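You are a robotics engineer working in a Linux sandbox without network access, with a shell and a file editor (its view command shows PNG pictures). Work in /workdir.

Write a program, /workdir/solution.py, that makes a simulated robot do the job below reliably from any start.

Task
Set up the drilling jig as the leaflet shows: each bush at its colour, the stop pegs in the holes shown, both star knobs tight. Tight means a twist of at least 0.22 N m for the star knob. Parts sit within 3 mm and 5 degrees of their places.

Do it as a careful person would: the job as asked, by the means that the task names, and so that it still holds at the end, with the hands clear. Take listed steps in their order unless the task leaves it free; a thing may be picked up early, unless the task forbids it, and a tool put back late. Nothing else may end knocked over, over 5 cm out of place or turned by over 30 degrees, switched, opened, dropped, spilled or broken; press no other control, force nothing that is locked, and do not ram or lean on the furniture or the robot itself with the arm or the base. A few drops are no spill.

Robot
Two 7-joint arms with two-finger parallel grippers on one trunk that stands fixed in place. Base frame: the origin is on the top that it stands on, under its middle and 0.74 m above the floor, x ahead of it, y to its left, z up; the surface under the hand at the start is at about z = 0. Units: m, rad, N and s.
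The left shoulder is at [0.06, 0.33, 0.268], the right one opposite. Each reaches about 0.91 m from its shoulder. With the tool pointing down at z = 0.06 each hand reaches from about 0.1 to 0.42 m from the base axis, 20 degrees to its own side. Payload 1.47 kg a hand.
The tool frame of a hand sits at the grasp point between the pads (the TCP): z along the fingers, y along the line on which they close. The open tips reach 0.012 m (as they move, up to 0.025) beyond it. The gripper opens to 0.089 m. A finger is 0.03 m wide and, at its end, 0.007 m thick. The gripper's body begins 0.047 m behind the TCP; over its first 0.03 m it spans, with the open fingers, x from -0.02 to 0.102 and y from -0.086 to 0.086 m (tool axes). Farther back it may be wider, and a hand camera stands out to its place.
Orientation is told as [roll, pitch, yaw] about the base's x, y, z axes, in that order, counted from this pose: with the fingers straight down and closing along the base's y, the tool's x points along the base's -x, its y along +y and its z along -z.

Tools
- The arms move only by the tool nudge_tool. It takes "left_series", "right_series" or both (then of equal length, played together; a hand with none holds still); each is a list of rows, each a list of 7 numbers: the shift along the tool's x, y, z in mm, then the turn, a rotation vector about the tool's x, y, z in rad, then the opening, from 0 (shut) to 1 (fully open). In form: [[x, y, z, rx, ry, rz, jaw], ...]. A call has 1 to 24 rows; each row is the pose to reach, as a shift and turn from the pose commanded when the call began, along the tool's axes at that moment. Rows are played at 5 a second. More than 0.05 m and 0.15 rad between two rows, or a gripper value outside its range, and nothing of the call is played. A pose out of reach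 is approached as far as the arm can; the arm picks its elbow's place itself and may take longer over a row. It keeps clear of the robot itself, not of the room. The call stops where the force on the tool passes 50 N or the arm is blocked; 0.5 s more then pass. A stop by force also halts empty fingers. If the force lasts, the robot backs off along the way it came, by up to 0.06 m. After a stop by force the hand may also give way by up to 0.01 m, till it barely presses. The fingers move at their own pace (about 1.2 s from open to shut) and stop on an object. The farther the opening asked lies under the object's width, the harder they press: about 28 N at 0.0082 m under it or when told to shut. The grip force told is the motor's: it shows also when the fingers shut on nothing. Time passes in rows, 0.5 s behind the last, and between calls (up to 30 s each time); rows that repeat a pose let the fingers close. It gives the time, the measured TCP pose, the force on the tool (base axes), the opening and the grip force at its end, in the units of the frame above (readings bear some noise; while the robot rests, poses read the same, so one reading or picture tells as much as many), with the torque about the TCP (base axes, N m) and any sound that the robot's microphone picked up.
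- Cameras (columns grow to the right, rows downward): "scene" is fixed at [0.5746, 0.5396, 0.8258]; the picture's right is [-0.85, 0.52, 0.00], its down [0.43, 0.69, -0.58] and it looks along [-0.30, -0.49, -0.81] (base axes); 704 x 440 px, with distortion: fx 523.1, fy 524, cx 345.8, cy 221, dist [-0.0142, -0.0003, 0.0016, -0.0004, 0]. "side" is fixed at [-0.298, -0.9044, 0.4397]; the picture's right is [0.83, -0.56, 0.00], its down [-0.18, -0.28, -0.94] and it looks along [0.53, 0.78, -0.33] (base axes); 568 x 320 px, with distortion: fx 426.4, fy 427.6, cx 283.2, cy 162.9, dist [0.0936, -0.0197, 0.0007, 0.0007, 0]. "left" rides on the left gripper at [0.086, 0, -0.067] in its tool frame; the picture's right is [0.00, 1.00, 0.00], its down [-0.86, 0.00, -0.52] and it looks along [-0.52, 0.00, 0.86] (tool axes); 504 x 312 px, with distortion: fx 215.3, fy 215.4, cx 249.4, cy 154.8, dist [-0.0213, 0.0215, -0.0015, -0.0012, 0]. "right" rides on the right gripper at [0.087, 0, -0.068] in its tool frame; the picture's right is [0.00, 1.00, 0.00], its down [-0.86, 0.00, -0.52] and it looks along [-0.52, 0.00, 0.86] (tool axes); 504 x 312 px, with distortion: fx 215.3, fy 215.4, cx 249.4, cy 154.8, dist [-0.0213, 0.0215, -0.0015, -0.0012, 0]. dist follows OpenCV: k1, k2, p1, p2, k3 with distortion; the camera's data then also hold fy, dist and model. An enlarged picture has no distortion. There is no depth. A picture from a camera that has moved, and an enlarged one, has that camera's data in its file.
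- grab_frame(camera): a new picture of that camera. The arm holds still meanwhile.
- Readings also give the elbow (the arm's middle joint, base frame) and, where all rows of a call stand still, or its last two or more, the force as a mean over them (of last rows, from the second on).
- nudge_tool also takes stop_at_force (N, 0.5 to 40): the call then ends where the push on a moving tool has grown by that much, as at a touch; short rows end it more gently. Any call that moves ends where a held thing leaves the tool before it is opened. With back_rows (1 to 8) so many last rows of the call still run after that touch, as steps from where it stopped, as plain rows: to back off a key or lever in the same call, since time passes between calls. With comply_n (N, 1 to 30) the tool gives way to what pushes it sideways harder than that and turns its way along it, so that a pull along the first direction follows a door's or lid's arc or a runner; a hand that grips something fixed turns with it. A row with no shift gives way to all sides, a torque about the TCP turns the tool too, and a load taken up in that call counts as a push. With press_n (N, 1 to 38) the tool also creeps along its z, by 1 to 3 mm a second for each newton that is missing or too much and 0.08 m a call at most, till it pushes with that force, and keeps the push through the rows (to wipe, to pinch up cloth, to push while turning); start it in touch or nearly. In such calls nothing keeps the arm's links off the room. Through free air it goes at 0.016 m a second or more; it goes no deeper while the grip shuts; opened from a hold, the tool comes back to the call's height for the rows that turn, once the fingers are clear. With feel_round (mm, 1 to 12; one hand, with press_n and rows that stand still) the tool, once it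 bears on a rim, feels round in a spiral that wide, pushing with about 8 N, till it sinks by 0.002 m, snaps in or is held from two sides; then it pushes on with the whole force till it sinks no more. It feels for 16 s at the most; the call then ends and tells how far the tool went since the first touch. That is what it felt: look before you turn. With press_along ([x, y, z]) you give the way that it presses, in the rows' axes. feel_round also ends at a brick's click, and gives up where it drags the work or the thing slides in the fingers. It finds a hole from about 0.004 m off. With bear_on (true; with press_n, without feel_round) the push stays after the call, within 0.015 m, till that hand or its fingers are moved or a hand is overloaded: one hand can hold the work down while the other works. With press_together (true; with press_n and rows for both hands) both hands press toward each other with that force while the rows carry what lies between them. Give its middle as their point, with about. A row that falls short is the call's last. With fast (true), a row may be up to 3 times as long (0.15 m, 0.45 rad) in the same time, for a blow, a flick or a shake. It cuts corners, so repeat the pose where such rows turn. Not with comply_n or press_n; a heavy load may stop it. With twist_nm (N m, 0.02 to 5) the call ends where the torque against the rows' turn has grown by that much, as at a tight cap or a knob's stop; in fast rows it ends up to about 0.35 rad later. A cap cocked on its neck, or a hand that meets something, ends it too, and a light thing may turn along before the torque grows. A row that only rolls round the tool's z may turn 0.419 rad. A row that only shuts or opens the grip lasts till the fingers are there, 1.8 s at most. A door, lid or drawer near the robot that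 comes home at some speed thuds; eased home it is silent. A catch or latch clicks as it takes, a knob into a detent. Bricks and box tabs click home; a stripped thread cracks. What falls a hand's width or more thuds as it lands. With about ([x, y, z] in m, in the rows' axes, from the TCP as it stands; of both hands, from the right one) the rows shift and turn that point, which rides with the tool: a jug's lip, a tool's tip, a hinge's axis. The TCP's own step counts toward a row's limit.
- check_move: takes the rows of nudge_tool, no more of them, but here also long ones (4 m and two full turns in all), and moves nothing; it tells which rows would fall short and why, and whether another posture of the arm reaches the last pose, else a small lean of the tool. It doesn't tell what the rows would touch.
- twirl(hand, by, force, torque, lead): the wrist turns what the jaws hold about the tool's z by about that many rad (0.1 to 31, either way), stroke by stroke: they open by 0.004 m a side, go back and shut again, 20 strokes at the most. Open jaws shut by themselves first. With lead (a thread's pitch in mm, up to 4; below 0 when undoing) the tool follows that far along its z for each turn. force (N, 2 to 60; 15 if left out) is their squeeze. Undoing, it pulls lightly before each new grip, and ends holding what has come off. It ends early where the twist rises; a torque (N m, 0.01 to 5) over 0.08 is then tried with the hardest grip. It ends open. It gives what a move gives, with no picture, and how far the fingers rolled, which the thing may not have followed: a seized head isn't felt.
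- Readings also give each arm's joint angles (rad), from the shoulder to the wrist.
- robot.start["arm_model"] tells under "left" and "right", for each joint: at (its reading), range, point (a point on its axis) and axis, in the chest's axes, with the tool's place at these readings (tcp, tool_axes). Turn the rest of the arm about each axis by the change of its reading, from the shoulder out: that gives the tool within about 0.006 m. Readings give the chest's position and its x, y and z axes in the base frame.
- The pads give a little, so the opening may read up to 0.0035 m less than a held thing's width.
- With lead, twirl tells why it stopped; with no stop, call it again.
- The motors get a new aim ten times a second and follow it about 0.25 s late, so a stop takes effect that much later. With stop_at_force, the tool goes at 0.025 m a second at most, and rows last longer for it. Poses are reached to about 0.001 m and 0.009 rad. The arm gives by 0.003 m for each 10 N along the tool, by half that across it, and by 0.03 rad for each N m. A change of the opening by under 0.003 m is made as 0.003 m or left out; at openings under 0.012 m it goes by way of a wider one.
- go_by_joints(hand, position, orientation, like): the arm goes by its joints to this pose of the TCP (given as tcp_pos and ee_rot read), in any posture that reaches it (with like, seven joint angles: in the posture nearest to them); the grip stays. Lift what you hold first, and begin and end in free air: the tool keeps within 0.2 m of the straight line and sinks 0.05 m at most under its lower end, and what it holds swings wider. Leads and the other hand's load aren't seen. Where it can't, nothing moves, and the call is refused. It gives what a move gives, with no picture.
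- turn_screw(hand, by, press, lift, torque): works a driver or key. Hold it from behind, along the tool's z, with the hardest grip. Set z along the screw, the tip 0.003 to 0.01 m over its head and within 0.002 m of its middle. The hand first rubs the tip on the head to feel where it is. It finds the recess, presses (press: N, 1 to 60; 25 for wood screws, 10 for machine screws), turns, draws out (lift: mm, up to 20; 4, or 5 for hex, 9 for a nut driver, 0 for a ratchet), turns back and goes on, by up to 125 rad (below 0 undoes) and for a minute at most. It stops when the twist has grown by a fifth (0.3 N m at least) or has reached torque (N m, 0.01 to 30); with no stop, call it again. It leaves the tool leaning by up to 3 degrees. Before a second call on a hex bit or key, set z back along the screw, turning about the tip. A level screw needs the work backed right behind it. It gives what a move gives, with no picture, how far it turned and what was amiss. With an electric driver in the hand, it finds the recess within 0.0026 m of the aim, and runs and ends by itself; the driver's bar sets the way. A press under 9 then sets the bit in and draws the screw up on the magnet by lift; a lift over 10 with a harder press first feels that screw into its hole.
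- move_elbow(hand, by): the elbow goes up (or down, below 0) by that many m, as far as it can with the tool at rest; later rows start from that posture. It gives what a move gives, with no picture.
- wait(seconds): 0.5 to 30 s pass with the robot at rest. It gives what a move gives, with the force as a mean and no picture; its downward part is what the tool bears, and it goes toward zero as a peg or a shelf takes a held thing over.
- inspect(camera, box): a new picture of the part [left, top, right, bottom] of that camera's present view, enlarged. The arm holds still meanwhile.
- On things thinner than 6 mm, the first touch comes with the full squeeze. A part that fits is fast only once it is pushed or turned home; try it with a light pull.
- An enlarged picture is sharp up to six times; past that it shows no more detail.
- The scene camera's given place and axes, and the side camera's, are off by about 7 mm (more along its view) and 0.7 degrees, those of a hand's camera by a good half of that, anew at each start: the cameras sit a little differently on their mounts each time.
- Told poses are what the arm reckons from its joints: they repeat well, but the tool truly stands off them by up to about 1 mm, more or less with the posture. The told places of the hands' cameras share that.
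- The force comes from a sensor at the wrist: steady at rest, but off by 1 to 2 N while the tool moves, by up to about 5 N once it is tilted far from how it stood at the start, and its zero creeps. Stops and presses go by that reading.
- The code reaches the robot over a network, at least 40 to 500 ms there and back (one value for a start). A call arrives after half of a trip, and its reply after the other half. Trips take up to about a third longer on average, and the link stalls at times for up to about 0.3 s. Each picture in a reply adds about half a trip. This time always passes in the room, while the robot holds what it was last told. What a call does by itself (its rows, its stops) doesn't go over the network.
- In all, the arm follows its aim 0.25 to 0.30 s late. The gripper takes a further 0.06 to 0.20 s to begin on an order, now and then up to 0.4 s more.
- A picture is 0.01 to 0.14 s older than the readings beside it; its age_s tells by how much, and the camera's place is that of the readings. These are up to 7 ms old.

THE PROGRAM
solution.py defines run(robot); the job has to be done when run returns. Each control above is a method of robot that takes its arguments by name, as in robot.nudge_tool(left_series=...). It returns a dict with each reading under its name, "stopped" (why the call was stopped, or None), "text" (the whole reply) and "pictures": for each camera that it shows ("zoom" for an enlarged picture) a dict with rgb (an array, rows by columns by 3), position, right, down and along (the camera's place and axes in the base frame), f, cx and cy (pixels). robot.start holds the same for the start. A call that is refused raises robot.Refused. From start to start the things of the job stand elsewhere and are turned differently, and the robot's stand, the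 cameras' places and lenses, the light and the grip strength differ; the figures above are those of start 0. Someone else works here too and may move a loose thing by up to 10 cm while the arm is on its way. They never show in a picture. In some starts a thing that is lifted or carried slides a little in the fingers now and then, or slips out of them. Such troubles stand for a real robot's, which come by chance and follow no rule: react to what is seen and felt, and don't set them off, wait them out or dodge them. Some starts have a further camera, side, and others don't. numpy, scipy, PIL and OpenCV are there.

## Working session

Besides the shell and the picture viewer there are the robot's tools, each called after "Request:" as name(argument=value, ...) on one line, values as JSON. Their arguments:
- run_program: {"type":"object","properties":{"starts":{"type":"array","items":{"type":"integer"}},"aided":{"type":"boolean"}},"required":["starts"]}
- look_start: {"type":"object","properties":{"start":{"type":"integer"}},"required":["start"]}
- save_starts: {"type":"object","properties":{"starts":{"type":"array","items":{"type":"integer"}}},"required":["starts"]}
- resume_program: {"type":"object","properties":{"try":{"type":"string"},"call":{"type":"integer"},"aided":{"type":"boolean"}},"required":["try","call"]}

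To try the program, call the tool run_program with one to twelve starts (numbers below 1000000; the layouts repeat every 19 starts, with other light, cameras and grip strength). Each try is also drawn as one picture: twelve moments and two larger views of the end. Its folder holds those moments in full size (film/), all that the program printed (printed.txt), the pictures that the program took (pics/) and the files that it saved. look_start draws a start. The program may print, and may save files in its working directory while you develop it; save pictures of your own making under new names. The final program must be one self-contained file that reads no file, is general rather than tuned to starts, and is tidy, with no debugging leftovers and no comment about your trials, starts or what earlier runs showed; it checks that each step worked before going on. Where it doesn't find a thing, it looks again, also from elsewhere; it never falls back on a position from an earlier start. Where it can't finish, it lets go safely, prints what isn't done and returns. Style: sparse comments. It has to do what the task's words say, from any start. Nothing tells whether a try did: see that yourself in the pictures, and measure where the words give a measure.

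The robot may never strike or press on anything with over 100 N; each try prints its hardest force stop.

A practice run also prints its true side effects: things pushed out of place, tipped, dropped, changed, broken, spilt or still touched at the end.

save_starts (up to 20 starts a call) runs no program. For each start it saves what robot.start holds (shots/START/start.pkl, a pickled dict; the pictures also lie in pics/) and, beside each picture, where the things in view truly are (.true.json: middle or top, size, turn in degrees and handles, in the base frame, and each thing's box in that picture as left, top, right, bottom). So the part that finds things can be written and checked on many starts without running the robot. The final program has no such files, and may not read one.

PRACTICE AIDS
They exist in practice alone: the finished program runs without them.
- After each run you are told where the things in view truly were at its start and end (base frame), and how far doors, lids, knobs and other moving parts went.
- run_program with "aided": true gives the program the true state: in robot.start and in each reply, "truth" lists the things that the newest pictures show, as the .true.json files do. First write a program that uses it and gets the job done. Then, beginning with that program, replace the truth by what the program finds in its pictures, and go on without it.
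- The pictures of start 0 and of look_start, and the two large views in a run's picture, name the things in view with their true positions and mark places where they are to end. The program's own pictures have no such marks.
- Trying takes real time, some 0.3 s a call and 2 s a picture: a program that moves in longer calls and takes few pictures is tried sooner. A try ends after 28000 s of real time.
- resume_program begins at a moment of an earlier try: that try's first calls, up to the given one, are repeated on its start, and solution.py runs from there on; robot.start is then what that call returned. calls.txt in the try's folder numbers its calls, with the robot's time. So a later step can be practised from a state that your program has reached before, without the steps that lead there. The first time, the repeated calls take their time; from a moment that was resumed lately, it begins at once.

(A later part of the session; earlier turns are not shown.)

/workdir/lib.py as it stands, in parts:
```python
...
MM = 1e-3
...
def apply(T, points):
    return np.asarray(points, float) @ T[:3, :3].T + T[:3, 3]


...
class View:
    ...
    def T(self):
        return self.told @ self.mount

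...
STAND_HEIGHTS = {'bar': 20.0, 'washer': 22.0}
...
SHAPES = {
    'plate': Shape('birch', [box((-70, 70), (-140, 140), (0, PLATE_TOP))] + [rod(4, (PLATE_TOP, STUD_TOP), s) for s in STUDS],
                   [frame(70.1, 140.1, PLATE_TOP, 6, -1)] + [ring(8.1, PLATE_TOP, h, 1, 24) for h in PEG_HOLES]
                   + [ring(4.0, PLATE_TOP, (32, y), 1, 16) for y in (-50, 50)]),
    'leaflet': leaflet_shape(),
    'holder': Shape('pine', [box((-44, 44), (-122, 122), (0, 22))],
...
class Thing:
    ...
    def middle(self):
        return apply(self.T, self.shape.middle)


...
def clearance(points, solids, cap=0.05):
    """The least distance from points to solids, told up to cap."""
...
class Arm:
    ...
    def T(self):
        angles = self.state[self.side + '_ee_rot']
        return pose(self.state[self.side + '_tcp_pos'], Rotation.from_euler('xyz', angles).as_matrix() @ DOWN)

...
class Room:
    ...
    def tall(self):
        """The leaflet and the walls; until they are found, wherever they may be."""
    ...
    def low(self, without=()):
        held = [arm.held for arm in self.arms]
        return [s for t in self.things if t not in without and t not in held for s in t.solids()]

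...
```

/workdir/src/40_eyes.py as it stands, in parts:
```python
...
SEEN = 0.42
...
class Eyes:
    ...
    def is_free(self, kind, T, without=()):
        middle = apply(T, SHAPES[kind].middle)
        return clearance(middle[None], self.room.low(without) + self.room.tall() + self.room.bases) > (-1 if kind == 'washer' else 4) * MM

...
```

```bash
cd /workdir && cat src/40_eyes.py src/50_handle.py
```

```text
# ---------------------------------------------------------------- looking round

COUNTS = {'holder': 1, 'bar': 1, 'washer': 2, 'fence': 1, 'riser': 2, 'knob': 2, **dict.fromkeys(BORES, 1), 'peg': 2}
RIVALS = ('yellow', 'peg', 'knob')
SEEN = 0.42


def cube(point, half):
    return point + half * np.array(list(itertools.product((-1, 1), repeat=3)))


def calibrate(views, T):
    """The camera's error on its mount and the plate's pose, from pictures of the plate taken from all round."""
    shape, mount = SHAPES['plate'], np.eye(4)

    def changed(x):
        return mount @ pose(x[:3] * MM, turn(x[3:6] * MM)), moved_by(T, np.r_[x[6:8], 0, 0, 0, x[8]] * MM)

    def misses(x):
        tried, plate = changed(x)
        out = [x * 0.02]
        for view, points, pixels, normal, weight in found:
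            view.mount = tried
            out.append(((view.project(apply(plate, points)) - pixels) * normal).sum(1) * weight)
        return np.concatenate(out)

    for reach in (0.008, 0.003, 0.001, 0.001):
        found = []
        for view in views:
            view.mount = mount
            points, pixels, normal, dark = visible_edges(view, shape, fit([view], shape, T, (5, 5, 5, 0.3, 0.3, 1), reach)[0])
            if len(points):
                offset, weight = match_edges(view, pixels, normal, dark, 2.0)
                found.append((view, points, pixels + offset[:, None] * normal, normal, weight))
        best = least_squares(misses, np.zeros(9), loss='soft_l1', f_scale=0.5)
        mount, T = changed(best.x)
    return mount, T, np.median(np.abs(best.fun))


def marks_of(view, T):
    """The bar's pose with its colour marks toward its -x, their order from its +y, and how plainly they show."""
    readings = []
    for way in (T, T @ flat_pose(0, 0, 0, np.pi)):
        points = apply(way, np.array([[(x, y + dy, 14) for x in (-16, -14) for dy in (-7, 0, 7)] for _, y in BUSH_HOLES]) * MM)
        shares = {c: np.prod(look_up(view, paint_map(view, c), points), axis=0).mean(1) for c in BORES}
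        readings += [(np.mean([shares[c][i] for i, c in enumerate(order)]), order, way) for order in itertools.permutations(BORES)]
    best, second = sorted(readings, key=lambda r: -r[0])[:2]
    return best[2], best[1], best[0] - second[0]


class Eyes:
    """Finds the things on the bench and keeps the room's list of them."""

    def __init__(self, room):
        self.room, self.wide = room, []

    def overview(self, arm, point, distances=(0.36, 0.44, 0.3), **options):
        if not any(self.room.go_to_see(arm, point, d, **options) for d in distances):
            return None
        view = arm.look()
        if arm.hue is None:
            arm.hue = view.hue = bench_hue(view)
        return view

    def find_plate(self):
        room = self.room
        for y, arm in itertools.product((0.0, 0.15, -0.15), room.arms[::-1]):
            view = self.overview(arm, np.array([0.28, y, 0]), (0.48, 0.54))
            found = scan(view, 'plate', grid((0.3, 0.05), 0.2, 0.4, step_for('plate')), []) if view else []
            for _, T, _ in sorted(found, key=lambda g: -g[0])[:2]:
                T, score = judge([view], 'plate', T, 0.012, 5)
                if score > 0.55:
                    room.plate = Thing('plate', flat_pose(*T[:2, 3], 0, yaw_of(T)), score)
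                    room.things.append(room.plate)
                    return
        raise Trouble('the base plate was not found')

    def learn_camera(self, arm):
        room, plate, views = self.room, self.room.plate, []
        self.overview(arm, plate.middle - 0.08 * X)
        for distance in (1.0, 1.3):
            for yaw, pitch, d, y in ((0, 0.2, 0.19, 0.08), (0, 0.2, 0.19, -0.08), (1.57, 0, 0.22, 0), (1.57, 0.54, 0.34, 0),
                                     (3.14, 0.3, 0.19, 0.08), (3.14, 0.3, 0.19, -0.08), (-1.57, 0, 0.22, 0), (-1.57, 0.5, 0.3, 0)):
                if room.go_to_see(arm, apply(plate.T, [0, y, PLATE_TOP * MM]), d * distance,
                                  lambda back, R: abs(wrap(yaw_of(R) - np.pi - yaw)), pitches=(pitch,)):
                    views.append(arm.look(apply(plate.T, plate.shape.hull * 1.05)))
            if len(views) >= 5:
                arm.mount, arm.plate, miss = calibrate(views, plate.T)
                log('calibrated', arm.side, len(views), arm.mount[:3, 3] * 1e3, np.degrees(turn_of(arm.mount[:3, :3])), arm.plate[:3, 3] * 1e3, np.degrees(yaw_of(arm.plate)), miss)
                if miss < 0.6:
                    plate.T = arm.plate
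                    return
        raise Trouble(f'the {arm.side} camera could not be lined up with the plate')

    def find_leaflet(self):
        room = self.room
        for (y, x), arm in itertools.product(((0, -0.5), (0.08, -0.3), (-0.08, -0.65)), room.by_nearness(room.plate.middle)):
            view = self.overview(arm, apply(room.plate.T, [0.22, y, 0.14]), (0.4, 0.46), pitches=(0.0, -0.2),
                                 cost=lambda back, R: np.linalg.norm(back - [x, 0, 0.85]), screened=False)
            spots = grid(apply(room.plate.T, [0.23, 0, 0]), 0.1, 0.18, 0.008).reshape(-1, 3)
            for _, T, _ in guesses(view, 'leaflet', spots, 0.008) if view else []:
                T, score = judge([view], 'leaflet', T, 0.012)
                log('leaflet', apply(T, [0.0965, 0, 0]), np.degrees(yaw_of(T)) - 90, score)
                if score > 0.5:
                    room.leaflet = T
                    return
        raise Trouble('the leaflet was not found')

    def slabs(self):
        return [t.solids()[0] for t in self.room.things if t.kind in ('plate', 'holder') or (t.kind == 'bar' and t.fitted)]

    def ground(self, spots):
        """The spots, raised to about where a part would rest on a slab or in its holes."""
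        spots = np.array(spots)
        for slab in self.slabs():
            over = slab.distance(spots * [1, 1, 0] + Z * slab.T[2, 3]) < 0
            spots[over, 2] = np.maximum(spots[over, 2], slab.T[2, 3] + slab.half[2] - 0.007)
        return spots

    def sinking(self, kind, T):
        """How far a part lies above the surface, or the seat in a hole, that it is nearest to."""
        middle, levels = apply(T, SHAPES[kind].middle), [0.0, STAND_HEIGHTS.get(kind, 0) * MM]
        for slab in self.slabs():
            if slab.distance(np.r_[middle[:2], slab.T[2, 3]]) < 0.01:
                top = slab.T[2, 3] + slab.half[2]
                levels += [top, top - SHANKS.get(kind, 0) * MM * (T[2, 2] > 0.95)]
        return min(apply(T, SHAPES[kind].hull)[:, 2].min() - np.array(levels), key=abs)

    def refine(self, views, kind, T, reach, without=()):
        screens = self.room.low(without) + self.room.tall() + self.room.bases
        T, score = judge(views, kind, T, reach, 8, screens)
        above, ray = self.sinking(kind, T), apply(T, SHAPES[kind].middle) - views[-1].T[:3, 3]
        if abs(above) < 4 * MM:
            rested, again = judge(views, kind, shifted(T, -ray * above / ray[2]), 1.5 * MM, 0, screens)
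            if again > 0.85 * score:
                return rested, again
        return T, 0.9 * score

    def is_free(self, kind, T, without=()):
        middle = apply(T, SHAPES[kind].middle)
        return clearance(middle[None], self.room.low(without) + self.room.tall() + self.room.bases) > (-1 if kind == 'washer' else 4) * MM

    def identify(self, view, kinds, point, radius, without=()):
        """The part, of one of these kinds, that a close picture shows near the point; or None."""
        found = []
        for kind in kinds:
            step = max(step_for(kind) * 0.55, radius / 16)
            spots = self.ground(grid(point, radius, radius, step)).reshape(-1, 3)
            tried = guesses(view, kind, spots, step)
            for merit, T, _ in [g for g in tried if g[0] > 0.7 * tried[0][0]][:5]:
                T, score = self.refine([view], kind, T, 2 * step, without)
                log('      tried', kind, round(merit, 2), round(score, 2), apply(T, SHAPES[kind].middle) * 1e3, round(np.degrees(tilt_of(T))))
                if score > SEEN and self.is_free(kind, T, without):
                    found.append(Thing(kind, T, score))
        best = max(found, key=lambda t: t.score, default=None)
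        if best and best.kind == 'bar':
            best.T, best.marks, plain = marks_of(view, best.T)
            log('marks', best.marks, plain)
            return best if plain > 0.12 else None
        return best

    def examine(self, kind, point, aside=0.0):
        """Takes a close look at a place where a part of this kind may be."""
        room, radius = self.room, SHAPES[kind].radius
        for arm, distance in itertools.product(room.by_nearness(point), (0.19 + radius, 0.3 + radius)):
            outward = turn(Z * aside) @ unit((point - arm.base) * [1, 1, 0])
            if room.go_to_see(arm, point, distance, lambda back, R: abs(back[2] - 0.9) - 0.1 * back @ outward):
                view = arm.look(cube(point, 0.85 * radius + 0.018))
                return self.identify(view, RIVALS if kind in RIVALS else (kind,), point, 0.02 + 0.1 * radius)
        return None

    def survey(self, turn_by=0.0):
        """Wide pictures of the whole bench."""
        self.wide = []
        for arm, side in zip(self.room.arms, (1, -1)):
            for x, y in ((-0.19, 0.14), (0.1, 0.14), (0.12, 0.45), (-0.19, 0.45)):
                point = apply(self.room.plate.T, [x, side * y, 0])
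                self.glance(arm, np.maximum(point, [0.15, -9, 0]), turn_by)

    def glance(self, arm, point, turn_by=0.0):
        outward = turn(Z * turn_by) @ unit((point - arm.base) * [1, 1, 0])
        view = self.overview(arm, point, cost=lambda back, R: 1 - back[2] + 0.15 * R[:, 0] @ -outward)
        self.wide += [view] * bool(view)
        return view

    def candidates(self, kind):
        room, found = self.room, []
        (near, far), (right, left) = BENCH
        spots = apply(room.plate.T, grid(((near + far) / 2, 0), (far - near) / 2, left, step_for(kind)))
        spots, screens = self.ground(spots), room.tall() + room.bases + room.low() + room.fixtures * (kind not in ('bar', 'washer'))
        for view in self.wide:
            found += [(merit, apply(T, SHAPES[kind].middle)) for merit, T, _ in scan(view, kind, spots, screens) if self.is_free(kind, T)]
        best = []
        for merit, point in sorted(found, key=lambda f: -f[0]):
            if merit > 0.2 and all(np.linalg.norm(point - other) > 0.012 + 0.3 * SHAPES[kind].radius for _, other in best):
                best.append((merit, point))
        log('candidates', kind, [(round(m, 2), (p * 1e3).round().tolist()) for m, p in best[:5]])
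        return [point for _, point in best]

    def missing(self):
        return [kind for kind, count in COUNTS.items() if len(self.room.all_of(kind)) < count]

    def note(self, thing):
        room = self.room
        room.things.append(thing)
        log('FOUND', thing.kind, round(thing.score, 2), thing.middle * 1e3, 'tilt', round(np.degrees(tilt_of(thing.T))), 'yaw', round(np.degrees(yaw_of(thing.T))))
        if thing.kind == 'bar' and thing.T[2, 3] > 0.015 and not thing.fitted:
            room.fixtures += [s.moved(thing.T) for s in BAR_REST]
        pair = [t.T[:3, 3] for t in room.all_of('washer') if abs(t.T[2, 3] - 0.022) < 0.003]
        if thing.kind == 'washer' and len(pair) == 2:
            at = flat_pose(*np.mean(pair, axis=0)[:2], 0, np.arctan2(*(pair[1] - pair[0])[1::-1]))
            room.fixtures += [s.moved(at) for s in WASHER_STAND]

    def pursue(self, aside=0.0):
        """Follows up the wide pictures for each kind that is short."""
        for kind in self.missing():
            for point in self.candidates(kind)[:4]:
                if kind in self.missing() and clearance(point[None], self.room.low()) > -2 * MM * (kind != 'washer'):
                    thing = self.examine(kind, point, aside)
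                    if thing and thing.kind in self.missing():
                        self.note(thing)

    def take_stock(self):
        for turn_by in (0.0, 1.4, -1.4):
            if self.missing():
                self.survey(turn_by)
                self.pursue(turn_by)
# ---------------------------------------------------------------- picking and placing

# Per kind, in mm: width between the pads, height of the fingertips on the part, its way from first touch to its seat.
HOLDS = {'fence': (18, 18.0, 13.0), 'riser': (36, 10.0, STUD_TOP - PLATE_TOP), 'bar': (38, 1.0, STUD_TOP - 48),
         'washer': (24, -3.0, STUD_TOP - BAR_TOP), 'knob': (35, 9.0, STUD_TOP - BAR_TOP - 2.5), 'peg': (22, 16.5, 14.0),
         **{colour: (22, 15.2, 13.5) for colour in BORES}}
TURNS = {'fence': 2, 'bar': 2, 'riser': 4, 'knob': 6}


def grasp_pose(kind, yaw, lean=0.0, side=0.0, along=0.0, low=None):
    """The part's pose in the tool's frame. side: where its axis crosses the pads' ends, toward their lower corner."""
    width, usual, _ = HOLDS[kind]
    height = (usual if low is None else low) + (16 - side) * np.sin(abs(lean))
    R = tool_down(yaw, lean)
    on_pads = np.array([-np.copysign(side, lean) * MM, 0, tip_reach(width * MM)])
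    return inv(pose(np.array([0, along, height]) * MM - R @ on_pads, R))


def upright_grasps(thing):
    """(cost, grasp) for a part that stands as it will in the jig."""
    n = TURNS.get(thing.kind, 24)
    first = np.pi / 2 if n == 2 else 0.0
    leans = [(0.0, 0, 0.0), (0.0, 7, 0.2), (0.0, -7, 0.2)] + [(s * lean, 8, 2.5 * lean) for lean in (0.15, 0.3, 0.45) for s in (-1, 1)]
    for k, (lean, side, cost), along in itertools.product(range(n), leans, (0, -25, 25) if n == 2 else (0,)):
        yield cost + abs(along) / 50, grasp_pose(thing.kind, first + 2 * np.pi * k / n, lean, side, along)


def corners_of(thing, T=None, grow=1.25):
    points = np.vstack([s.surface(1.0) for s in thing.solids(T)])
    middle = (points.min(0) + points.max(0)) / 2
    return middle + (points - middle) * grow


class Hands:
    """Takes parts and sets them down."""

    def __init__(self, room):
        self.room = room

    def hand_room(self, T, gap, solids, rise=(0.0, 0.02, 0.05)):
        """Free space round the hand at a pose and on its way down to it; the body counts as needing 5 mm more."""
        fingers, least = finger_points(round(gap / MM)), 0.012
        for dz in rise:
            at = shifted(T, Z * dz)
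            least = min(clearance(apply(at, fingers), solids, least), clearance(apply(at, HAND_POINTS), solids, least + 0.005) - 0.005)
            if least < 0:
                break
        return least

    def pose_cost(self, arm, T, gaps, solids):
        """What speaks against a tool pose (None if it can't be had), and the opening to use there."""
        if abs(arm.polar(T)[5]) > 2.7:
            return None, None
        room, gap = max((self.hand_room(T, g, solids) + 0.15 * g, g) for g in gaps)
        room -= 0.15 * gap
        if room < 0.8 * MM:
            return None, None
        return 1.2 * np.exp(-room / 0.002) + 0.1 * (arm.polar(T)[5] / 2) ** 4 + 30 * (max(gaps) - gap), gap

    def screens(self, without=()):
        return [s for t in self.room.things if t not in without for s in t.solids()]

    def measure_held(self, arm):
        thing = arm.held
        thing.T = arm.T @ arm.grasp
        view = arm.look(corners_of(thing))
        T, score = fit([view], thing.shape, view.tool @ arm.grasp, (3, 1, 3, 1, 4, 1), 3 * MM, axes=view.tool[:3, :3])
        log('held', thing.kind, round(score, 2), (inv(view.tool) @ T)[:3, 3] * 1e3 - arm.grasp[:3, 3] * 1e3, np.degrees(turn_of((inv(view.tool) @ T)[:3, :3] @ arm.grasp[:3, :3].T)))
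        arm.grasp = inv(view.tool) @ T
        return score
```

```bash
cd /workdir && cat exp/trace.py exp/e8.py exp/e7.py exp/e6.py t13.py dev.py sheet.py; ls runs | tail -20
```

```text
import pickle, time
np.set_printoptions(precision=3, suppress=True, linewidth=220)
LOG = open('log.txt', 'a'); SHOTS = []; T0 = time.time(); NCALL = [0]
def log(*a):
    print(*a, file=LOG, flush=True)
_call = Arm.call
def call(self, name, **kw):
    t = time.time()
    try:
        r = _call(self, name, **kw)
    except Trouble as e:
        log('   !! refused', name, e); raise
    NCALL[0] += 1
    opts = {k: v for k, v in kw.items() if not k.endswith('series') and k not in ('position', 'orientation', 'like', 'hand', 'camera')}
    head = f'   #{NCALL[0]} {self.side[0]} {name} {time.time() - t:.1f}s'
    if name == 'check_move':
        if 'fall short' in r['text']: log(head, r['text'][17:200])
    elif name not in ('inspect', 'grab_frame'):
        known = ('time_s', 'left_', 'right_', 'chest', 'left joints', 'right joints')
        extra = ' | '.join(l for l in r['text'].split('\n') if not l.startswith(known + ('head pan', 'stops so far'))).replace('; the commanded pose is now the measured one', ' [=meas]').replace("; the commanded pose now lies on the row's line, as far along as the tool got", ' [line]').replace('the force on the tool changed by as much as was asked', 'touch').replace('it sank and bears again, or is held from two sides', 'sank')
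        log(head, f"t={r.get('time_s')}", len(kw.get(self.side + '_series', [])), opts or '', 'p', self.T[:3, 3] * 1e3, 'F', self.force, 'gap %.1f' % (self.gap * 1e3), *(('q', self.q.round(2)) if name == 'go_by_joints' else ()), extra)
    return r
Arm.call = call
_look = Arm.look
def look(self, *a, **k):
    v = _look(self, *a, **k)
    import sys
    f = sys._getframe(1)
    SHOTS.append(dict(tag=f'{f.f_back.f_code.co_name}.{f.f_code.co_name}', call=NCALL[0], hand=self.side, data=dict(rgb=v.rgb, position=v.told[:3, 3], right=v.told[:3, 0], down=v.told[:3, 1], along=v.told[:3, 2], f=v.f[0], fy=v.f[1], cx=v.centre[0], cy=v.centre[1], dist=v.dist),
                      T={self.side: v.tool}, gap={self.side: self.gap}, mount=self.mount.copy(), truth=self.state.get('truth'), hue=self.hue))
    log(f'   #{NCALL[0]} {self.side[0]} picture {len(SHOTS) - 1} {SHOTS[-1]["tag"]} zoom {v.f[0] / 215.3:.1f}')
    return v
Arm.look = look
def save_shots():
    pickle.dump(SHOTS, open('shots.pkl', 'wb')); pickle.dump(ERR, open('err.pkl', 'wb')); log('real time', time.time() - T0, 'cpu', time.process_time())

_aimed = Arm.aimed_at
def aimed_at(self, T, reply):
    if not reply['stopped']: ERR.append((NCALL[0], self.side, (T[:3, 3] - self.aim[:3, 3]) * 1e3, (self.T[:3, 3] - T[:3, 3]) * 1e3, np.degrees(turn_of(self.T[:3, :3] @ T[:3, :3].T))))
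    _aimed(self, T, reply)
ERR = []; Arm.aimed_at = aimed_at
def importable():
    import sys, types
    M = types.ModuleType(Arm.__module__); M.__dict__.update(globals()); sys.modules[Arm.__module__] = M
def checkpoint(obj, arms):
    importable()
    keep = [a.robot for a in arms]
    for a in arms: a.robot = None
    pickle.dump(obj, open(f'check_{NCALL[0]}.pkl', 'wb'))
    for a, r in zip(arms, keep): a.robot = r
    log('CHECKPOINT', NCALL[0])

NAMES = {'pinned fence': ('fence', 18.5), 'riser block': ('riser', 15), 'guide bar': ('bar', 7), 'wide washer': ('washer', 1.25), 'star knob': ('knob', 12.5), 'brass stop peg': ('peg', 16), 'bush holder': ('holder', 11), **{c + ' drill bush': (c, 13.25) for c in BORES}}
def compare(room, start):
    seen = {(t['name'], tuple(t['centre'])): t for tr in [start.get('truth')] + [s['truth'] for s in SHOTS] for t in tr or []}
    for th in room.things:
        c = [(np.linalg.norm(d), d * 1e3, t['tilt']) for t in seen.values() if NAMES.get(t['name'], (0,))[0] == th.kind for d in [apply(th.T, [0, 0, NAMES[t['name']][1] * MM]) - t['centre']]]
        if c:
            b = min(c, key=lambda x: x[0]); log('CMP', 'BAD' if b[0] > 0.003 or abs(b[2] - np.degrees(tilt_of(th.T))) > 5 else 'ok ', th.kind, round(th.score, 2), b[1], b[2], round(np.degrees(tilt_of(th.T))))
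    log('CMP leaflet', [(t['centre'], t['yaw']) for t in seen.values() if t['name'] == 'leaflet'])
def run(robot):
    room = Room(robot); E = Eyes(room)
    try:
        for arm in room.arms:
            arm.follow([shifted(arm.T, Z * max(0.0, 0.37 - arm.T[2, 3]))])
        for arm in room.arms:
            room.park(arm)
        E.find_plate(); log('plate', room.plate.T[:3, 3], room.plate.score)
        E.find_leaflet()
        for arm in room.arms[::-1]: E.learn_camera(arm)
        E.find_leaflet()
        S = room.leaflet @ SHEET; p = apply(S, [0.055, -0.1, 0])
        for arm in room.by_nearness(p):
            if room.go_to_see(arm, p, 0.3, lambda back, R: np.linalg.norm(back - [-0.6, 0, 0.8]), pitches=(0.0, -0.2)):
                arm.look(apply(S, [[x, y, 0] for x in (0, 0.115) for y in (-0.215, 0.0)])); SHOTS[-1]['leaflet'] = room.leaflet; break
        E.take_stock()
        log('MISSING', E.missing()); compare(room, robot.start)
        checkpoint((room, E), room.arms) if 0 else None
        pickle.dump(dict(things=[(t.kind, t.T, t.score) for t in room.things], leaflet=room.leaflet, plate=room.plate.T, mounts=[a.mount for a in room.arms], plates=[a.plate for a in room.arms]), open('room.pkl', 'wb'))
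    except Trouble as e:
        log('TROUBLE', e)
    finally:
        save_shots()
def force_loop(arm, bottom, most, tag, zero, g, step=0.0012, c=0.25e-3, n=30):
    for i in range(n):
        F = arm.force - zero
        togo = arm.T[2, 3] - bottom
        log('     ', tag, 'aim-meas', (arm.aim - arm.T)[:3, 3] * 1e3, 'togo %.2f' % (togo * 1e3), 'F', F, 'Tq', arm.state[arm.side + '_ft_torque'], 'rot', np.degrees(turn_of(arm.T[:3, :3] @ arm.aim[:3, :3].T)))
        if F[2] > most or togo < -0.002: break
        side = F[:2] * c if np.linalg.norm(F[:2]) > 0.8 else np.zeros(2)
        r = arm.nudge([shifted(arm.aim, np.r_[side, -step])] * 2)
        if r['stopped']: break

def bush_trials(room, H, arm, thing, goal, bar, variants):
    variant = variants[0]
    g = bring(room, H, arm, pick(room, H, arm, thing, goal), bar)
    arm.grasp = shifted(arm.grasp, np.array([0.6, 0, -0.4]) * MM)
    at = g @ inv(arm.grasp)
    arm.follow([shifted(at, Z * 0.017)]); state(f'== {thing.kind} variant {variant} above', arm, g)
    arm.nudge([arm.aim] * 3); zero = arm.force
    st = arm.follow([shifted(at, Z * 0.011)], step=0.001, stop_at_force=3); state('probe', arm, g)
    if st:
        arm.nudge([arm.aim] * 4, press_n=6, feel_round=3); state('felt', arm, g)
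    force_loop(arm, at[2, 3], (18, 5, 12, 5)[variant], 'held', zero, g, step=0.001); state('in hand', arm, g)
    arm.nudge([shifted(arm.aim, Z * max(0, (arm.T - arm.aim)[2, 3]))] * 2); state('relaxed', arm, g)
    let_go(arm, g); state('let go', arm, g)
    top = pose(g[:3, 3] + Z * (0.0265 + tip_reach(0.0)), at[:3, :3])
    arm.follow([shifted(top, Z * 0.03)]); arm.set_gap(0.0); arm.grasp = inv(top) @ g
    arm.nudge([arm.aim] * 3); zero = arm.force
    arm.follow([shifted(top, -Z * 0.002)], step=0.002, stop_at_force=3); state('touch', arm, g)
    if variant < 3:
        force_loop(arm, top[2, 3], 35, 'top', zero, g, step=0.002)
    else:
        for f in (10, 20, 35):
            arm.nudge([arm.aim] * 10, press_n=f, comply_n=2); state(f'pushed {f}', arm, g)
    state('pushed', arm, g)
    arm.follow([shifted(arm.aim, Z * 0.06)]); state('up', arm, g); arm.set_gap(0.04)
NAMES = {'pinned fence': ('fence', 18.5), 'riser block': ('riser', 15), 'guide bar': ('bar', 7), 'wide washer': ('washer', 1.25), 'star knob': ('knob', 12.5), 'brass stop peg': ('peg', 16), 'bush holder': ('holder', 11), **{c + ' drill bush': (c, 13.25) for c in BORES}}
def from_truth(room, truth):
    for t in truth:
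        yaw = np.radians(t['yaw'])
        if t['name'] == 'leaflet':
            room.leaflet = flat_pose(*t['centre'][:2], 0, yaw + np.pi / 2) @ pose((-0.0965, 0, 0))
        if t['name'] in NAMES:
            kind, h = NAMES[t['name']]
            if kind in ('fence', 'bar', 'holder'): yaw += np.pi / 2
            room.things.append(Thing(kind, flat_pose(*t['centre'][:2], t['centre'][2] - h * MM, yaw)))

RNG = np.random.default_rng(1); VAR = {}
def true_of(arm, goal):
    return [(t['name'], t['centre'], t['tilt'], t['foot_top_z']) for t in arm.state.get('truth', []) if np.hypot(*(np.array(t['centre'][:2]) - goal[:2, 3])) < 0.02]

def calibrate(room, arm):
    T = room.plate.T; views = []
    c = apply(T, [0, 0, 0.018])
    for yaw, pitch, d, dy in ((0, 0.54, 0.36, 0), (0, 0.2, 0.19, 0.08), (0, 0.2, 0.19, -0.08), (1.57, 0.0, 0.22, 0), (3.14, 0.3, 0.19, 0.08), (3.14, 0.3, 0.19, -0.08), (-1.57, 0.0, 0.22, 0), (-1.57, 0.5, 0.3, 0)):
        if room.go_to_see(arm, c + Y * dy, d, lambda back, R: abs(wrap(yaw_of(R) - np.pi - yaw)), pitches=(pitch,)):
            views.append(arm.look(corners_of(room.plate, grow=1.05)))
    sh = SHAPES['plate']; M = np.eye(4)
    for reach in (0.006, 0.003, 0.001, 0.001):
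        obs = []
        for v in views:
            v.mount = M
            own, _ = fit([v], sh, T, (4, 4, 4, 0.3, 0.3, 1), reach)
            p, u, n, dk = visible_edges(v, sh, own); o, w = match_edges(v, u, n, dk, 2.0)
            obs.append((v, p, u + o[:, None] * n, n, w))
        def res(x):
            Mx = M @ pose(x[:3] * MM, turn(x[3:6] * MM)); Tn = moved_by(T, np.r_[x[6:9], 0, 0, x[9]] * MM); r = []
            for v, p, u, n, w in obs:
                v.mount = Mx; r.append(((v.project(apply(Tn, p)) - u) * n).sum(1) * w)
            return np.r_[np.concatenate(r), x * 0.05]
        x = least_squares(res, np.zeros(10), loss='soft_l1', f_scale=0.5).x
        M = M @ pose(x[:3] * MM, turn(x[3:6] * MM)); T = moved_by(T, np.r_[x[6:9], 0, 0, x[9]] * MM)
    arm.mount = M; room.plate.T = T
    log('calibrated', arm.side, len(views), M[:3, 3] * 1e3, np.degrees(turn_of(M[:3, :3])), T[:3, 3] * 1e3, np.degrees(yaw_of(T)))


def pick(room, H, arm, thing, goal):
    width, low, entry = HOLDS[thing.kind]; width *= MM
    solids = room.solids([thing]); best = []
    n = TURNS.get(thing.kind, 12)
    for cost, G in upright_grasps(thing):
        if cost > 0.1: continue
        c, gap = H.pose_cost(arm, thing.T @ inv(G), [width + 0.008, width + 0.014], solids)
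        if c is not None: best.append((cost + c, len(best), G, gap))
    for _, _, G, gap in sorted(best):
        if room.posture(arm, thing.T @ inv(G)) is None: continue
        places = [(H.pose_cost(arm, shifted(g, Z * 0.004 * (thing.kind == 'washer')) @ inv(G), [width + 0.006], solids)[0], k, g) for k in range(n) for g in [goal @ flat_pose(0, 0, 0, 2 * np.pi * k / n)] if not (thing.kind == 'bar' and k)]
        places = [p for p in places if p[0] is not None and room.posture(arm, p[2] @ inv(G)) is not None]
        if places and room.travel(arm, shifted(thing.T @ inv(G), Z * (0.12 if n == 2 else 0.07))): break
    else:
        raise Trouble('no grasp ' + thing.kind)
    arm.set_gap(gap + 0.02)
    v = arm.look(corners_of(thing, grow=1.3))
    T, sc = fit([v], thing.shape, thing.T, (3, 3, 0.3, 0, 0, 3), 3 * MM); thing.T = T
    arm.opening = gap
    at = T @ inv(G)
    arm.follow([shifted(at, Z * 0.03)])
    arm.follow([at], step=0.01, stop_at_force=10)
    arm.set_gap(0.0)
    arm.held, arm.grasp = thing, inv(arm.T) @ thing.T
    arm.follow([shifted(arm.aim, Z * 0.07)], step=0.02)
    H.measure_held(arm)
    return min(places)[2]

def bring(room, H, arm, goal, base):
    thing = arm.held; entry = HOLDS[thing.kind][2] * MM
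    rel = inv(base.T) @ goal
    room.travel(arm, shifted(goal @ inv(arm.grasp), Z * (entry + 0.05)))
    H.measure_held(arm)
    v = arm.look(goal[:3, 3] + np.array([[x, y, 0] for x in (-.05, .05) for y in (-.05, .05)]))
    T, sc = fit([v], base.shape, base.T, (1, 1, 0.4, 0, 0, 0.3), 1.5 * MM, H.screens([base])); log('base', round(sc, 2), (T - base.T)[:3, 3] * 1e3, np.degrees(yaw_of(T)))
    return T @ rel

def state(tag, arm, goal, look=True):
    if look: arm.look(goal[:3, 3] + np.array([[x, y, z] for x in (-.02, .02) for y in (-.02, .02) for z in (0, 0.04)]))
    log('>>', tag, ((arm.T @ arm.grasp)[:3, 3] - goal[:3, 3]) * 1e3, 'F', arm.force, [t[1:] for t in true_of(arm, goal) if t[0] not in ('guide bar',) or arm.held and arm.held.kind == 'bar'][-1:] if look else '')

def let_go(arm, goal):
    thing = arm.held
    arm.set_gap(HOLDS[thing.kind][0] * MM + 0.008); arm.held = None; thing.T = goal

def simple(room, H, arm, thing, goal):
    goal = bring(room, H, arm, pick(room, H, arm, thing, goal), room.plate)
    at = goal @ inv(arm.grasp); entry = HOLDS[thing.kind][2] * MM
    arm.follow([shifted(at, Z * (entry + 0.003))]); state('above ' + thing.kind, arm, goal)
    st = arm.follow([shifted(at, Z * (entry - 0.005))], step=0.001, stop_at_force=3); state('probe', arm, goal, False)
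    if thing.kind == 'knob':
        z0 = arm.T[2, 3]; first = True
        for stroke in range(13):
            by = 2 * np.pi / 3 if first else 4 * np.pi / 3
            r = arm.call('nudge_tool', **{arm.side + '_series': [[0, 0, 1.25 * by * (i + 1) / 12 / 2 / np.pi, 0, 0, by * (i + 1) / 12, 0] for i in range(12)]}, twist_nm=0.3)
            log('>> stroke', stroke, arm.T[:3, 3] * 1e3, arm.force, arm.state[arm.side + '_ft_torque'], arm.q, r['stopped'])
            if r['stopped']: break
            arm.aim = arm.T; arm.set_gap(0.047); first = False
            arm.call('nudge_tool', **{arm.side + '_series': [[0, 0, 0, 0, 0, -4 * np.pi / 3 * (i + 1) / 11, arm.opening / FULL_GAP] for i in range(11)]})
            arm.aim = arm.T; arm.set_gap(0.0)
        arm.aim = arm.T; state('tight', arm, goal)
    elif st:
        arm.nudge([arm.aim] * 4, press_n=8, feel_round=4); state('felt', arm, goal)
    else:
        arm.follow([shifted(at, Z * 0.003)], step=0.005, stop_at_force=5); arm.follow([shifted(at, -Z * 0.002)], step=0.001, stop_at_force=4); state('slid', arm, goal)
    let_go(arm, goal)
    arm.follow([shifted(arm.aim, Z * 0.08)], step=0.02); state('left', arm, goal)
    if thing.kind == 'bar':
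        thing.T = fit([arm.look(corners_of(thing))], thing.shape, thing.T, (2, 2, 0.5, 0, 0, 1), 3 * MM)[0]

def bush_trials(room, H, arm, thing, goal, bar, variants):
    for variant in variants:
        g = bring(room, H, arm, pick(room, H, arm, thing, goal), bar)
        at = g @ inv(arm.grasp)
        arm.follow([shifted(at, Z * 0.016)]); state(f'== {thing.kind} variant {variant} above', arm, g)
        st = arm.follow([shifted(at, -Z * 0.001)], step=0.001, stop_at_force=3); state('probe', arm, g)
        if variant == 1:
            G = arm.aim @ arm.grasp
            arm.nudge([G @ flat_pose(0, 0, 0, 0.25 * np.sin(i * np.pi / 6)) @ inv(arm.grasp) for i in range(1, 25)], press_n=6, comply_n=1.5); arm.aim = arm.T; state('twisted', arm, g)
        if variant == 2:
            arm.nudge([arm.aim] * 4, press_n=6, feel_round=2); arm.aim = arm.T; state('felt', arm, g)
        if variant == 3:
            arm.nudge([arm.aim] * 10, press_n=8, comply_n=1); arm.aim = arm.T; state('complied', arm, g)
        let_go(arm, g); state('let go', arm, g)
        top = pose(g[:3, 3] + Z * (0.0265 + tip_reach(0.0)), arm.aim[:3, :3])
        arm.follow([shifted(top, Z * 0.03)]); arm.set_gap(0.0); arm.grasp = inv(top) @ g
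        arm.follow([shifted(top, Z * 0.015)])
        for f in (4, 10, 20, 35):
            arm.nudge([arm.aim] * 8, press_n=f); arm.aim = arm.T; state(f'pushed {f}', arm, g)
            if arm.T[2, 3] - top[2, 3] < 0.0007: break
        arm.follow([shifted(arm.aim, Z * 0.06)]); arm.set_gap(0.04)

def run(robot):
    room = Room(robot); H = Hands(room); L, R = room.arms
    HOLDS['washer'] = (24, -2.0, HOLDS['washer'][2])
    try:
        for arm in room.arms:
            arm.follow([shifted(arm.T, Z * max(0.0, 0.37 - arm.T[2, 3]))])
        for arm in room.arms:
            room.park(arm)
        room.plate = Thing('plate', flat_pose(0.355, 0.05, 0)); room.things.append(room.plate)
        from_truth(room, robot.start['truth'])
        for arm in room.arms: calibrate(room, arm)
        get = lambda k: [t for t in room.things if t.kind == k]
        at = lambda x, y, z: room.plate.T @ pose(np.array([x, y, z]) * MM)
        for t, s in zip(get('riser'), STUDS): simple(room, H, L, t, at(*s, 18))
        bar = get('bar')[0]
        simple(room, H, L, bar, at(10, 0, 48))
        room.go_to_see(L, np.array([0.28, 0.31, 0.02]), 0.3); L.look()
        if not get('washer'): from_truth(room, [t for t in L.state['truth'] if t['name'] == 'wide washer'])
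        for t, s in zip(get('washer'), STUDS): simple(room, H, L, t, at(*s, 62))
        for t, s in zip(get('knob'), STUDS[::-1]): simple(room, H, R, t, at(*s, 64.5))
        checkpoint(room, room.arms)
        for i, (c, h) in enumerate(zip(BORES, BUSH_HOLES)):
            bush_trials(room, H, R, get(c)[0], bar.T @ pose(np.array([*h, 0.5]) * MM), bar, [i, (i + 1) % 4])
    except Trouble as e:
        log('TROUBLE', e)
    finally:
        save_shots()
from t12 import *
import types
lib.log=print
S=load(8,27); st=pickle.load(open('shots/8/start.pkl','rb'))
room=Room(types.SimpleNamespace(start=st)); E=Eyes(room)
M={}
for side in ('left','right'):
    V=[sv(s,np.zeros(2)) for s in S if s['hand']==side and s['data']['f']>260]
    M[side],P,miss=calibrate(V,flat_pose(.305,.1,0)); print(len(V),M[side][:3,3],P[:3,3],miss)
room.plate=Thing('plate',P); room.things.append(room.plate); room.leaflet=flat_pose(.548,.163,0,np.radians(8))@pose((-.0965,0,0))
E.wide=[sv(s,None,M[s['hand']]) for s in S if s['data']['f']<220 and s['data']['position'][2]>0.33]; print(len(E.wide))
for k in COUNTS:
    t=time.time(); c=E.candidates(k); print(time.time()-t)
    for p in c[:COUNTS[k]]:
        for v in sorted(E.wide,key=lambda v:np.linalg.norm(v.project(p)-[250,100]))[:1]:
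            th=E.identify(v,(k,),p,0.01)
            if th: E.note(th)
print([(t['name'],t['centre']) for t in st['truth']])
import pickle, sys, time, json, glob
from lib import *
from sheet import sheet
np.set_printoptions(precision=3, suppress=True, linewidth=200)
def load(run,start='*'): return pickle.load(open(glob.glob(f'runs/{run:03d}_start{start}/shots.pkl')[0],'rb'))
def draw(view, items, k=1, screens=()):
    im=cv2.resize(view.rgb,None,fx=k,fy=k,interpolation=cv2.INTER_CUBIC)
    for shape,T in items:
        p,u,n,d=visible_edges(view,shape,T,screens)
        for a in (u+0.5)*k-0.5: cv2.circle(im,(int(a[0]*16),int(a[1]*16)),16,(0,255,0),-1,cv2.LINE_AA,4)
    return im
def ortho(view,z,x0,x1,y0,y1,res,T=np.eye(4)):
    xs=np.arange(x1,x0,-res); ys=np.arange(y1,y0,-res)
    P=np.stack([*np.meshgrid(xs,ys,indexing='ij'),np.full((len(xs),len(ys)),z)],-1)
    P=apply(T,P)
    u=view.project(P); ok=view.inside(u)&((P-view.T[:3,3])@view.T[:3,2]>0)
    return sample(view.rgb,u)*ok[...,None].astype(np.uint8)

def finger_solids(gap):
    h=gap/2*1e3; tip=np.sqrt(55**2-(h-9)**2)-29.9
    return [box((-16,16),(s*h,s*(h+9)),(tip-25,tip+0.5)) for s in(-1,1)]+[box((-16,16),(s*h,s*(h+22)),(tip-70,tip-25)) for s in(-1,1)]
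def sview(s,mount=None):
    v=View(s['data'],mount); v.screens=[b.moved(s['T'][s['hand']]) for b in finger_solids(s['gap'][s['hand']])]; return v
def ba(views,make,dims,T,free_mount,free_pose=(1,1,1,1,1,1),reaches=(14,8,4,2,2),pervw=False,verbose=True):
    """make(dims)->Shape with static edges only; dims dict mm"""
    keys=list(dims); d0=np.array([dims[k] for k in keys],float); M0=views[0].mount.copy()
    x=np.zeros(12+len(keys))
    def st(x):
        M=M0@pose(x[:3]*1e-3,turn(x[3:6]*1e-3)); 
        for v in views: v.mount=M
        return make(dict(zip(keys,d0+x[12:]))), moved_by(T,x[6:12]*1e-3), M
    pw=np.r_[np.full(6,0.02 if free_mount else 1e3),np.where(np.array(free_pose)>0,0.02,1e3),np.full(len(keys),0.05)]
    for reach in reaches:
        sh,Tn,M=st(x); obs=[]
        for v in views:
            p,u,n,dk=visible_edges(v,sh,Tn)
            idx=np.array([np.argmin(np.abs(sh.edges[:,:3]-a).sum(1)) for a in p],int)
            if len(p)==0: continue
            o,w=match_edges(v,u,n,dk,reach); obs.append((v,idx,u+o[:,None]*n,n,w))
        def res(x,split=False):
            sh,Tn,M=st(x)
            r=[((v.project(apply(Tn,sh.edges[i,:3]))-u)*n).sum(1)*w for v,i,u,n,w in obs]
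            return r if split else np.r_[np.concatenate(r),x*pw]
        x=least_squares(res,x,loss='cauchy',f_scale=reach/4,max_nfev=12).x
    r=res(x,True); sh,Tn,M=st(x)
    if verbose:
        print('mount',M[:3,3]*1e3,np.degrees(turn_of(M[:3,:3])),'pose',Tn[:3,3]*1e3,np.degrees(turn_of(Tn[:3,:3])))
        print({k:round(float(v),2) for k,v in zip(keys,d0+x[12:])}); print('mad',np.array([np.median(np.abs(a)) for a in r]))
    return sh,Tn,M
np.set_printoptions(legacy='1.25')
import sys,pickle,cv2,numpy as np
def sheet(ims,out,cols=3,size=(468,290),labels=None):
    o=[]
    for i,im in enumerate(ims):
        im=cv2.resize(np.ascontiguousarray(im),size,interpolation=cv2.INTER_AREA if im.shape[1]>size[0] else cv2.INTER_CUBIC)
        if labels: cv2.putText(im,str(labels[i]),(4,16),0,0.5,(255,255,0),1,cv2.LINE_AA)
        o.append(im)
    while len(o)%cols: o.append(o[0]*0)
    cv2.imwrite(out,np.vstack([np.hstack(o[i:i+cols]) for i in range(0,len(o),cols)])[...,::-1])
if __name__=='__main__':
    S=pickle.load(open(sys.argv[1]+'/shots.pkl','rb'))
    idx=eval(sys.argv[2]); cols=int(sys.argv[3]) if len(sys.argv)>3 else 3
    w=int(sys.argv[4]) if len(sys.argv)>4 else 468
    sheet([S[i]['data']['rgb'] for i in idx],'tmp/a.png',cols,(w,int(w*312/504)),[f"{i} {S[i]['tag']}" for i in idx]); print(len(S))
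002_start9
003_start9
004_start17
005_start1
006_start2
007_start2
008_start21
008_start27
008_start33
008_start37
009_start4
010_start23
010_start42
010_start61
010_start80
011_start23
011_start42
011_start61
013_start23
014_start23
```

```bash
cd /workdir && python3 - <<'E'
import re
s=open('src/40_eyes.py').read()
s=s.replace("""        middle = apply(T, SHAPES[kind].middle)
        return clearance(middle[None], self.room.low(without) + self.room.tall() + self.room.bases) > (-1 if kind == 'washer' else 4) * MM
""","""        room, middle = self.room, apply(T, SHAPES[kind].middle)
        solids = room.low(without) + room.tall() + room.bases + room.fixtures * (kind not in STAND_HEIGHTS)
        return clearance(middle[None], solids) > (-1 if kind == 'washer' else 4) * MM
""")
s=s.replace("""                if score > SEEN and self.is_free(kind, T, without):
                    found.append(Thing(kind, T, score))""","""                score *= 1.0 if T[2, 2] > 0.9 else 0.88
                if score > SEEN and self.is_free(kind, T, without):
                    found.append(Thing(kind, T, score))""")
open('src/40_eyes.py','w').write(s)
E
./mk exp/trace.py exp/e8.py
```

```text
1405 solution.py
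```

Request:
run_program(starts=[96,100,112,113], aided=true)

```text
start 96: the program ran to its end; ended at 337 s after 173 calls; force stops 0; side effects: none; picture: runs/015_start96/film.png
truly, at the start (base frame, m): pinned fence middle [0.361, -0.116, 0.009], turned 104.0 degrees; red drill bush middle [0.216, -0.32, 0.013], turned -106.0 degrees; yellow drill bush middle [0.209, -0.175, 0.013], turned 61.0 degrees; green drill bush middle [0.393, -0.382, 0.01], turned 76.0 degrees; blue drill bush middle [0.24, -0.226, 0.013], turned -179.0 degrees; guide bar middle [0.298, 0.298, 0.027], turned -91.0 degrees; riser block middle [0.16, 0.258, 0.015], turned 119.0 degrees; wide washer middle [0.215, 0.392, 0.023], turned -84.0 degrees; brass stop peg middle [0.2, -0.492, 0.016], turned -174.0 degrees; riser block middle [0.112, 0.012, 0.015], turned 78.0 degrees; wide washer middle [0.22, 0.344, 0.023], turned -84.0 degrees; brass stop peg middle [0.227, -0.448, 0.016], turned -68.0 degrees; star knob middle [0.104, -0.116, 0.013], turned 169.0 degrees; star knob middle [0.117, -0.404, 0.013], turned 89.0 degrees; leaflet middle [0.519, -0.024, 0.133], turned -88.0 degrees; bush holder middle [0.322, -0.305, 0.011], turned -90.0 degrees
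truly, at the end (base frame, m): pinned fence middle [0.361, -0.116, 0.009], turned 104.0 degrees; red drill bush middle [0.216, -0.32, 0.013], turned -106.0 degrees; yellow drill bush middle [0.209, -0.175, 0.013], turned 61.0 degrees; green drill bush middle [0.393, -0.382, 0.01], turned 76.0 degrees; blue drill bush middle [0.24, -0.226, 0.013], turned -179.0 degrees; guide bar middle [0.298, 0.298, 0.027], turned -91.0 degrees; riser block middle [0.16, 0.258, 0.015], turned 119.0 degrees; wide washer middle [0.215, 0.392, 0.023], turned -84.0 degrees; brass stop peg middle [0.2, -0.492, 0.016], turned -174.0 degrees; riser block middle [0.112, 0.012, 0.015], turned 78.0 degrees; wide washer middle [0.22, 0.344, 0.023], turned -84.0 degrees; brass stop peg middle [0.227, -0.448, 0.016], turned -68.0 degrees; star knob middle [0.104, -0.116, 0.013], turned 169.0 degrees; star knob middle [0.117, -0.404, 0.013], turned 89.0 degrees; bar rest middle [0.298, 0.298, 0.01], turned -91.0 degrees; washer holder middle [0.218, 0.368, 0.013], turned -84.0 degrees

start 100: the program ran to its end; ended at 299 s after 141 calls; force stops 0; side effects: none; picture: runs/015_start100/film.png
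truly, at the start (base frame, m): pinned fence middle [0.531, -0.34, 0.023], turned 138.0 degrees; red drill bush middle [0.418, -0.341, 0.022], turned -93.0 degrees; yellow drill bush middle [0.471, -0.116, 0.013], turned -155.0 degrees; green drill bush middle [0.271, -0.306, 0.013], turned 146.0 degrees; blue drill bush middle [0.421, -0.301, 0.022], turned -93.0 degrees; guide bar middle [0.423, 0.217, 0.027], turned -117.0 degrees; riser block middle [0.227, -0.233, 0.015], turned -157.0 degrees; wide washer middle [0.293, 0.227, 0.023], turned -96.0 degrees; brass stop peg middle [0.309, -0.375, 0.016], turned 15.0 degrees; riser block middle [0.15, 0.147, 0.015], turned 117.0 degrees; wide washer middle [0.288, 0.179, 0.023], turned -96.0 degrees; brass stop peg middle [0.4, -0.566, 0.016], turned 14.0 degrees; star knob middle [0.169, -0.108, 0.013], turned -50.0 degrees; star knob middle [0.273, -0.437, 0.013], turned 53.0 degrees; leaflet middle [0.629, -0.045, 0.133], turned -90.0 degrees; bar rest middle [0.423, 0.217, 0.01], turned -117.0 degrees
truly, at the end (base frame, m): pinned fence middle [0.531, -0.34, 0.023], turned 138.0 degrees; red drill bush middle [0.418, -0.341, 0.022], turned -93.0 degrees; yellow drill bush middle [0.471, -0.116, 0.013], turned -155.0 degrees; green drill bush middle [0.271, -0.306, 0.013], turned 146.0 degrees; blue drill bush middle [0.421, -0.301, 0.022], turned -93.0 degrees; guide bar middle [0.423, 0.217, 0.027], turned -117.0 degrees; riser block middle [0.227, -0.233, 0.015], turned -157.0 degrees; wide washer middle [0.293, 0.227, 0.023], turned -96.0 degrees; brass stop peg middle [0.309, -0.375, 0.016], turned 15.0 degrees; riser block middle [0.15, 0.147, 0.015], turned 117.0 degrees; wide washer middle [0.288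, 0.179, 0.023], turned -96.0 degrees; brass stop peg middle [0.4, -0.566, 0.016], turned 14.0 degrees; star knob middle [0.169, -0.108, 0.013], turned -50.0 degrees; star knob middle [0.273, -0.437, 0.013], turned 53.0 degrees; washer holder middle [0.291, 0.203, 0.013], turned -96.0 degrees; bar rest middle [0.423, 0.217, 0.01], turned -117.0 degrees

start 112: the program ran to its end; ended at 415 s after 190 calls; force stops 0; side effects: none; picture: runs/015_start112/film.png
truly, at the start (base frame, m): pinned fence middle [0.484, -0.055, 0.009], turned 96.0 degrees; red drill bush middle [0.352, -0.15, 0.013], turned -176.0 degrees; yellow drill bush middle [0.242, 0.019, 0.013], turned 31.0 degrees; green drill bush middle [0.398, -0.175, 0.022], turned -90.0 degrees; blue drill bush middle [0.317, -0.01, 0.013], turned -159.0 degrees; guide bar middle [0.417, 0.405, 0.027], turned -64.0 degrees; riser block middle [0.462, 0.171, 0.015], turned 176.0 degrees; wide washer middle [0.194, 0.532, 0.023], turned -59.0 degrees; brass stop peg middle [0.246, -0.244, 0.016], turned -39.0 degrees; riser block middle [0.146, 0.16, 0.015], turned 131.0 degrees; wide washer middle [0.219, 0.491, 0.023], turned -59.0 degrees; brass stop peg middle [0.335, -0.249, 0.016], turned 129.0 degrees; star knob middle [0.145, 0.067, 0.013], turned 106.0 degrees; star knob middle [0.174, -0.161, 0.013], turned -15.0 degrees; bush holder middle [0.422, -0.155, 0.011], turned -90.0 degrees; leaflet middle [0.609, 0.101, 0.133], turned -91.0 degrees
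truly, at the end (base frame, m): pinned fence middle [0.484, -0.055, 0.009], turned 96.0 degrees; red drill bush middle [0.352, -0.15, 0.013], turned -176.0 degrees; yellow drill bush middle [0.242, 0.019, 0.013], turned 31.0 degrees; green drill bush middle [0.398, -0.175, 0.022], turned -90.0 degrees; blue drill bush middle [0.317, -0.01, 0.013], turned -159.0 degrees; guide bar middle [0.417, 0.405, 0.027], turned -64.0 degrees; riser block middle [0.462, 0.171, 0.015], turned 176.0 degrees; wide washer middle [0.194, 0.532, 0.023], turned -59.0 degrees; brass stop peg middle [0.246, -0.244, 0.016], turned -39.0 degrees; riser block middle [0.146, 0.16, 0.015], turned 131.0 degrees; wide washer middle [0.219, 0.491, 0.023], turned -59.0 degrees; brass stop peg middle [0.335, -0.249, 0.016], turned 129.0 degrees; star knob middle [0.145, 0.067, 0.013], turned 106.0 degrees; star knob middle [0.174, -0.161, 0.013], turned -15.0 degrees; bush holder middle [0.422, -0.155, 0.011], turned -90.0 degrees

start 113: the program ran to its end; ended at 354 s after 195 calls; force stops 0; side effects: none; picture: runs/015_start113/film.png
truly, at the start (base frame, m): pinned fence middle [0.526, -0.328, 0.019], turned 133.0 degrees; red drill bush middle [0.325, -0.287, 0.022], turned -95.0 degrees; yellow drill bush middle [0.416, -0.125, 0.013], turned 169.0 degrees; green drill bush middle [0.322, -0.327, 0.022], turned -95.0 degrees; blue drill bush middle [0.454, -0.21, 0.013], turned -24.0 degrees; guide bar middle [0.389, 0.299, 0.027], turned -97.0 degrees; riser block middle [0.074, 0.206, 0.015], turned -10.0 degrees; wide washer middle [0.288, 0.263, 0.023], turned -100.0 degrees; brass stop peg middle [0.319, -0.367, 0.024], turned -95.0 degrees; riser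 block middle [0.152, 0.025, 0.015], turned -58.0 degrees; wide washer middle [0.28, 0.216, 0.023], turned -100.0 degrees; brass stop peg middle [0.315, -0.407, 0.024], turned -95.0 degrees; star knob middle [0.153, -0.062, 0.013], turned 149.0 degrees; star knob middle [0.193, -0.235, 0.013], turned -63.0 degrees; leaflet middle [0.569, 0.0, 0.133], turned -90.0 degrees; bush holder middle [0.348, -0.309, 0.011], turned -95.0 degrees
truly, at the end (base frame, m): pinned fence middle [0.526, -0.328, 0.019], turned 133.0 degrees; red drill bush middle [0.325, -0.287, 0.022], turned -95.0 degrees; yellow drill bush middle [0.416, -0.125, 0.013], turned 169.0 degrees; green drill bush middle [0.322, -0.327, 0.022], turned -95.0 degrees; blue drill bush middle [0.454, -0.21, 0.013], turned -24.0 degrees; guide bar middle [0.389, 0.299, 0.027], turned -97.0 degrees; riser block middle [0.074, 0.206, 0.015], turned -10.0 degrees; wide washer middle [0.288, 0.263, 0.023], turned -100.0 degrees; brass stop peg middle [0.319, -0.367, 0.024], turned -95.0 degrees; riser block middle [0.152, 0.025, 0.015], turned -58.0 degrees; wide washer middle [0.28, 0.216, 0.023], turned -100.0 degrees; brass stop peg middle [0.315, -0.407, 0.024], turned -95.0 degrees; star knob middle [0.153, -0.062, 0.013], turned 149.0 degrees; star knob middle [0.193, -0.235, 0.013], turned -63.0 degrees; bar rest middle [0.389, 0.299, 0.01], turned -97.0 degrees; washer holder middle [0.284, 0.24, 0.013], turned -100.0 degrees
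```

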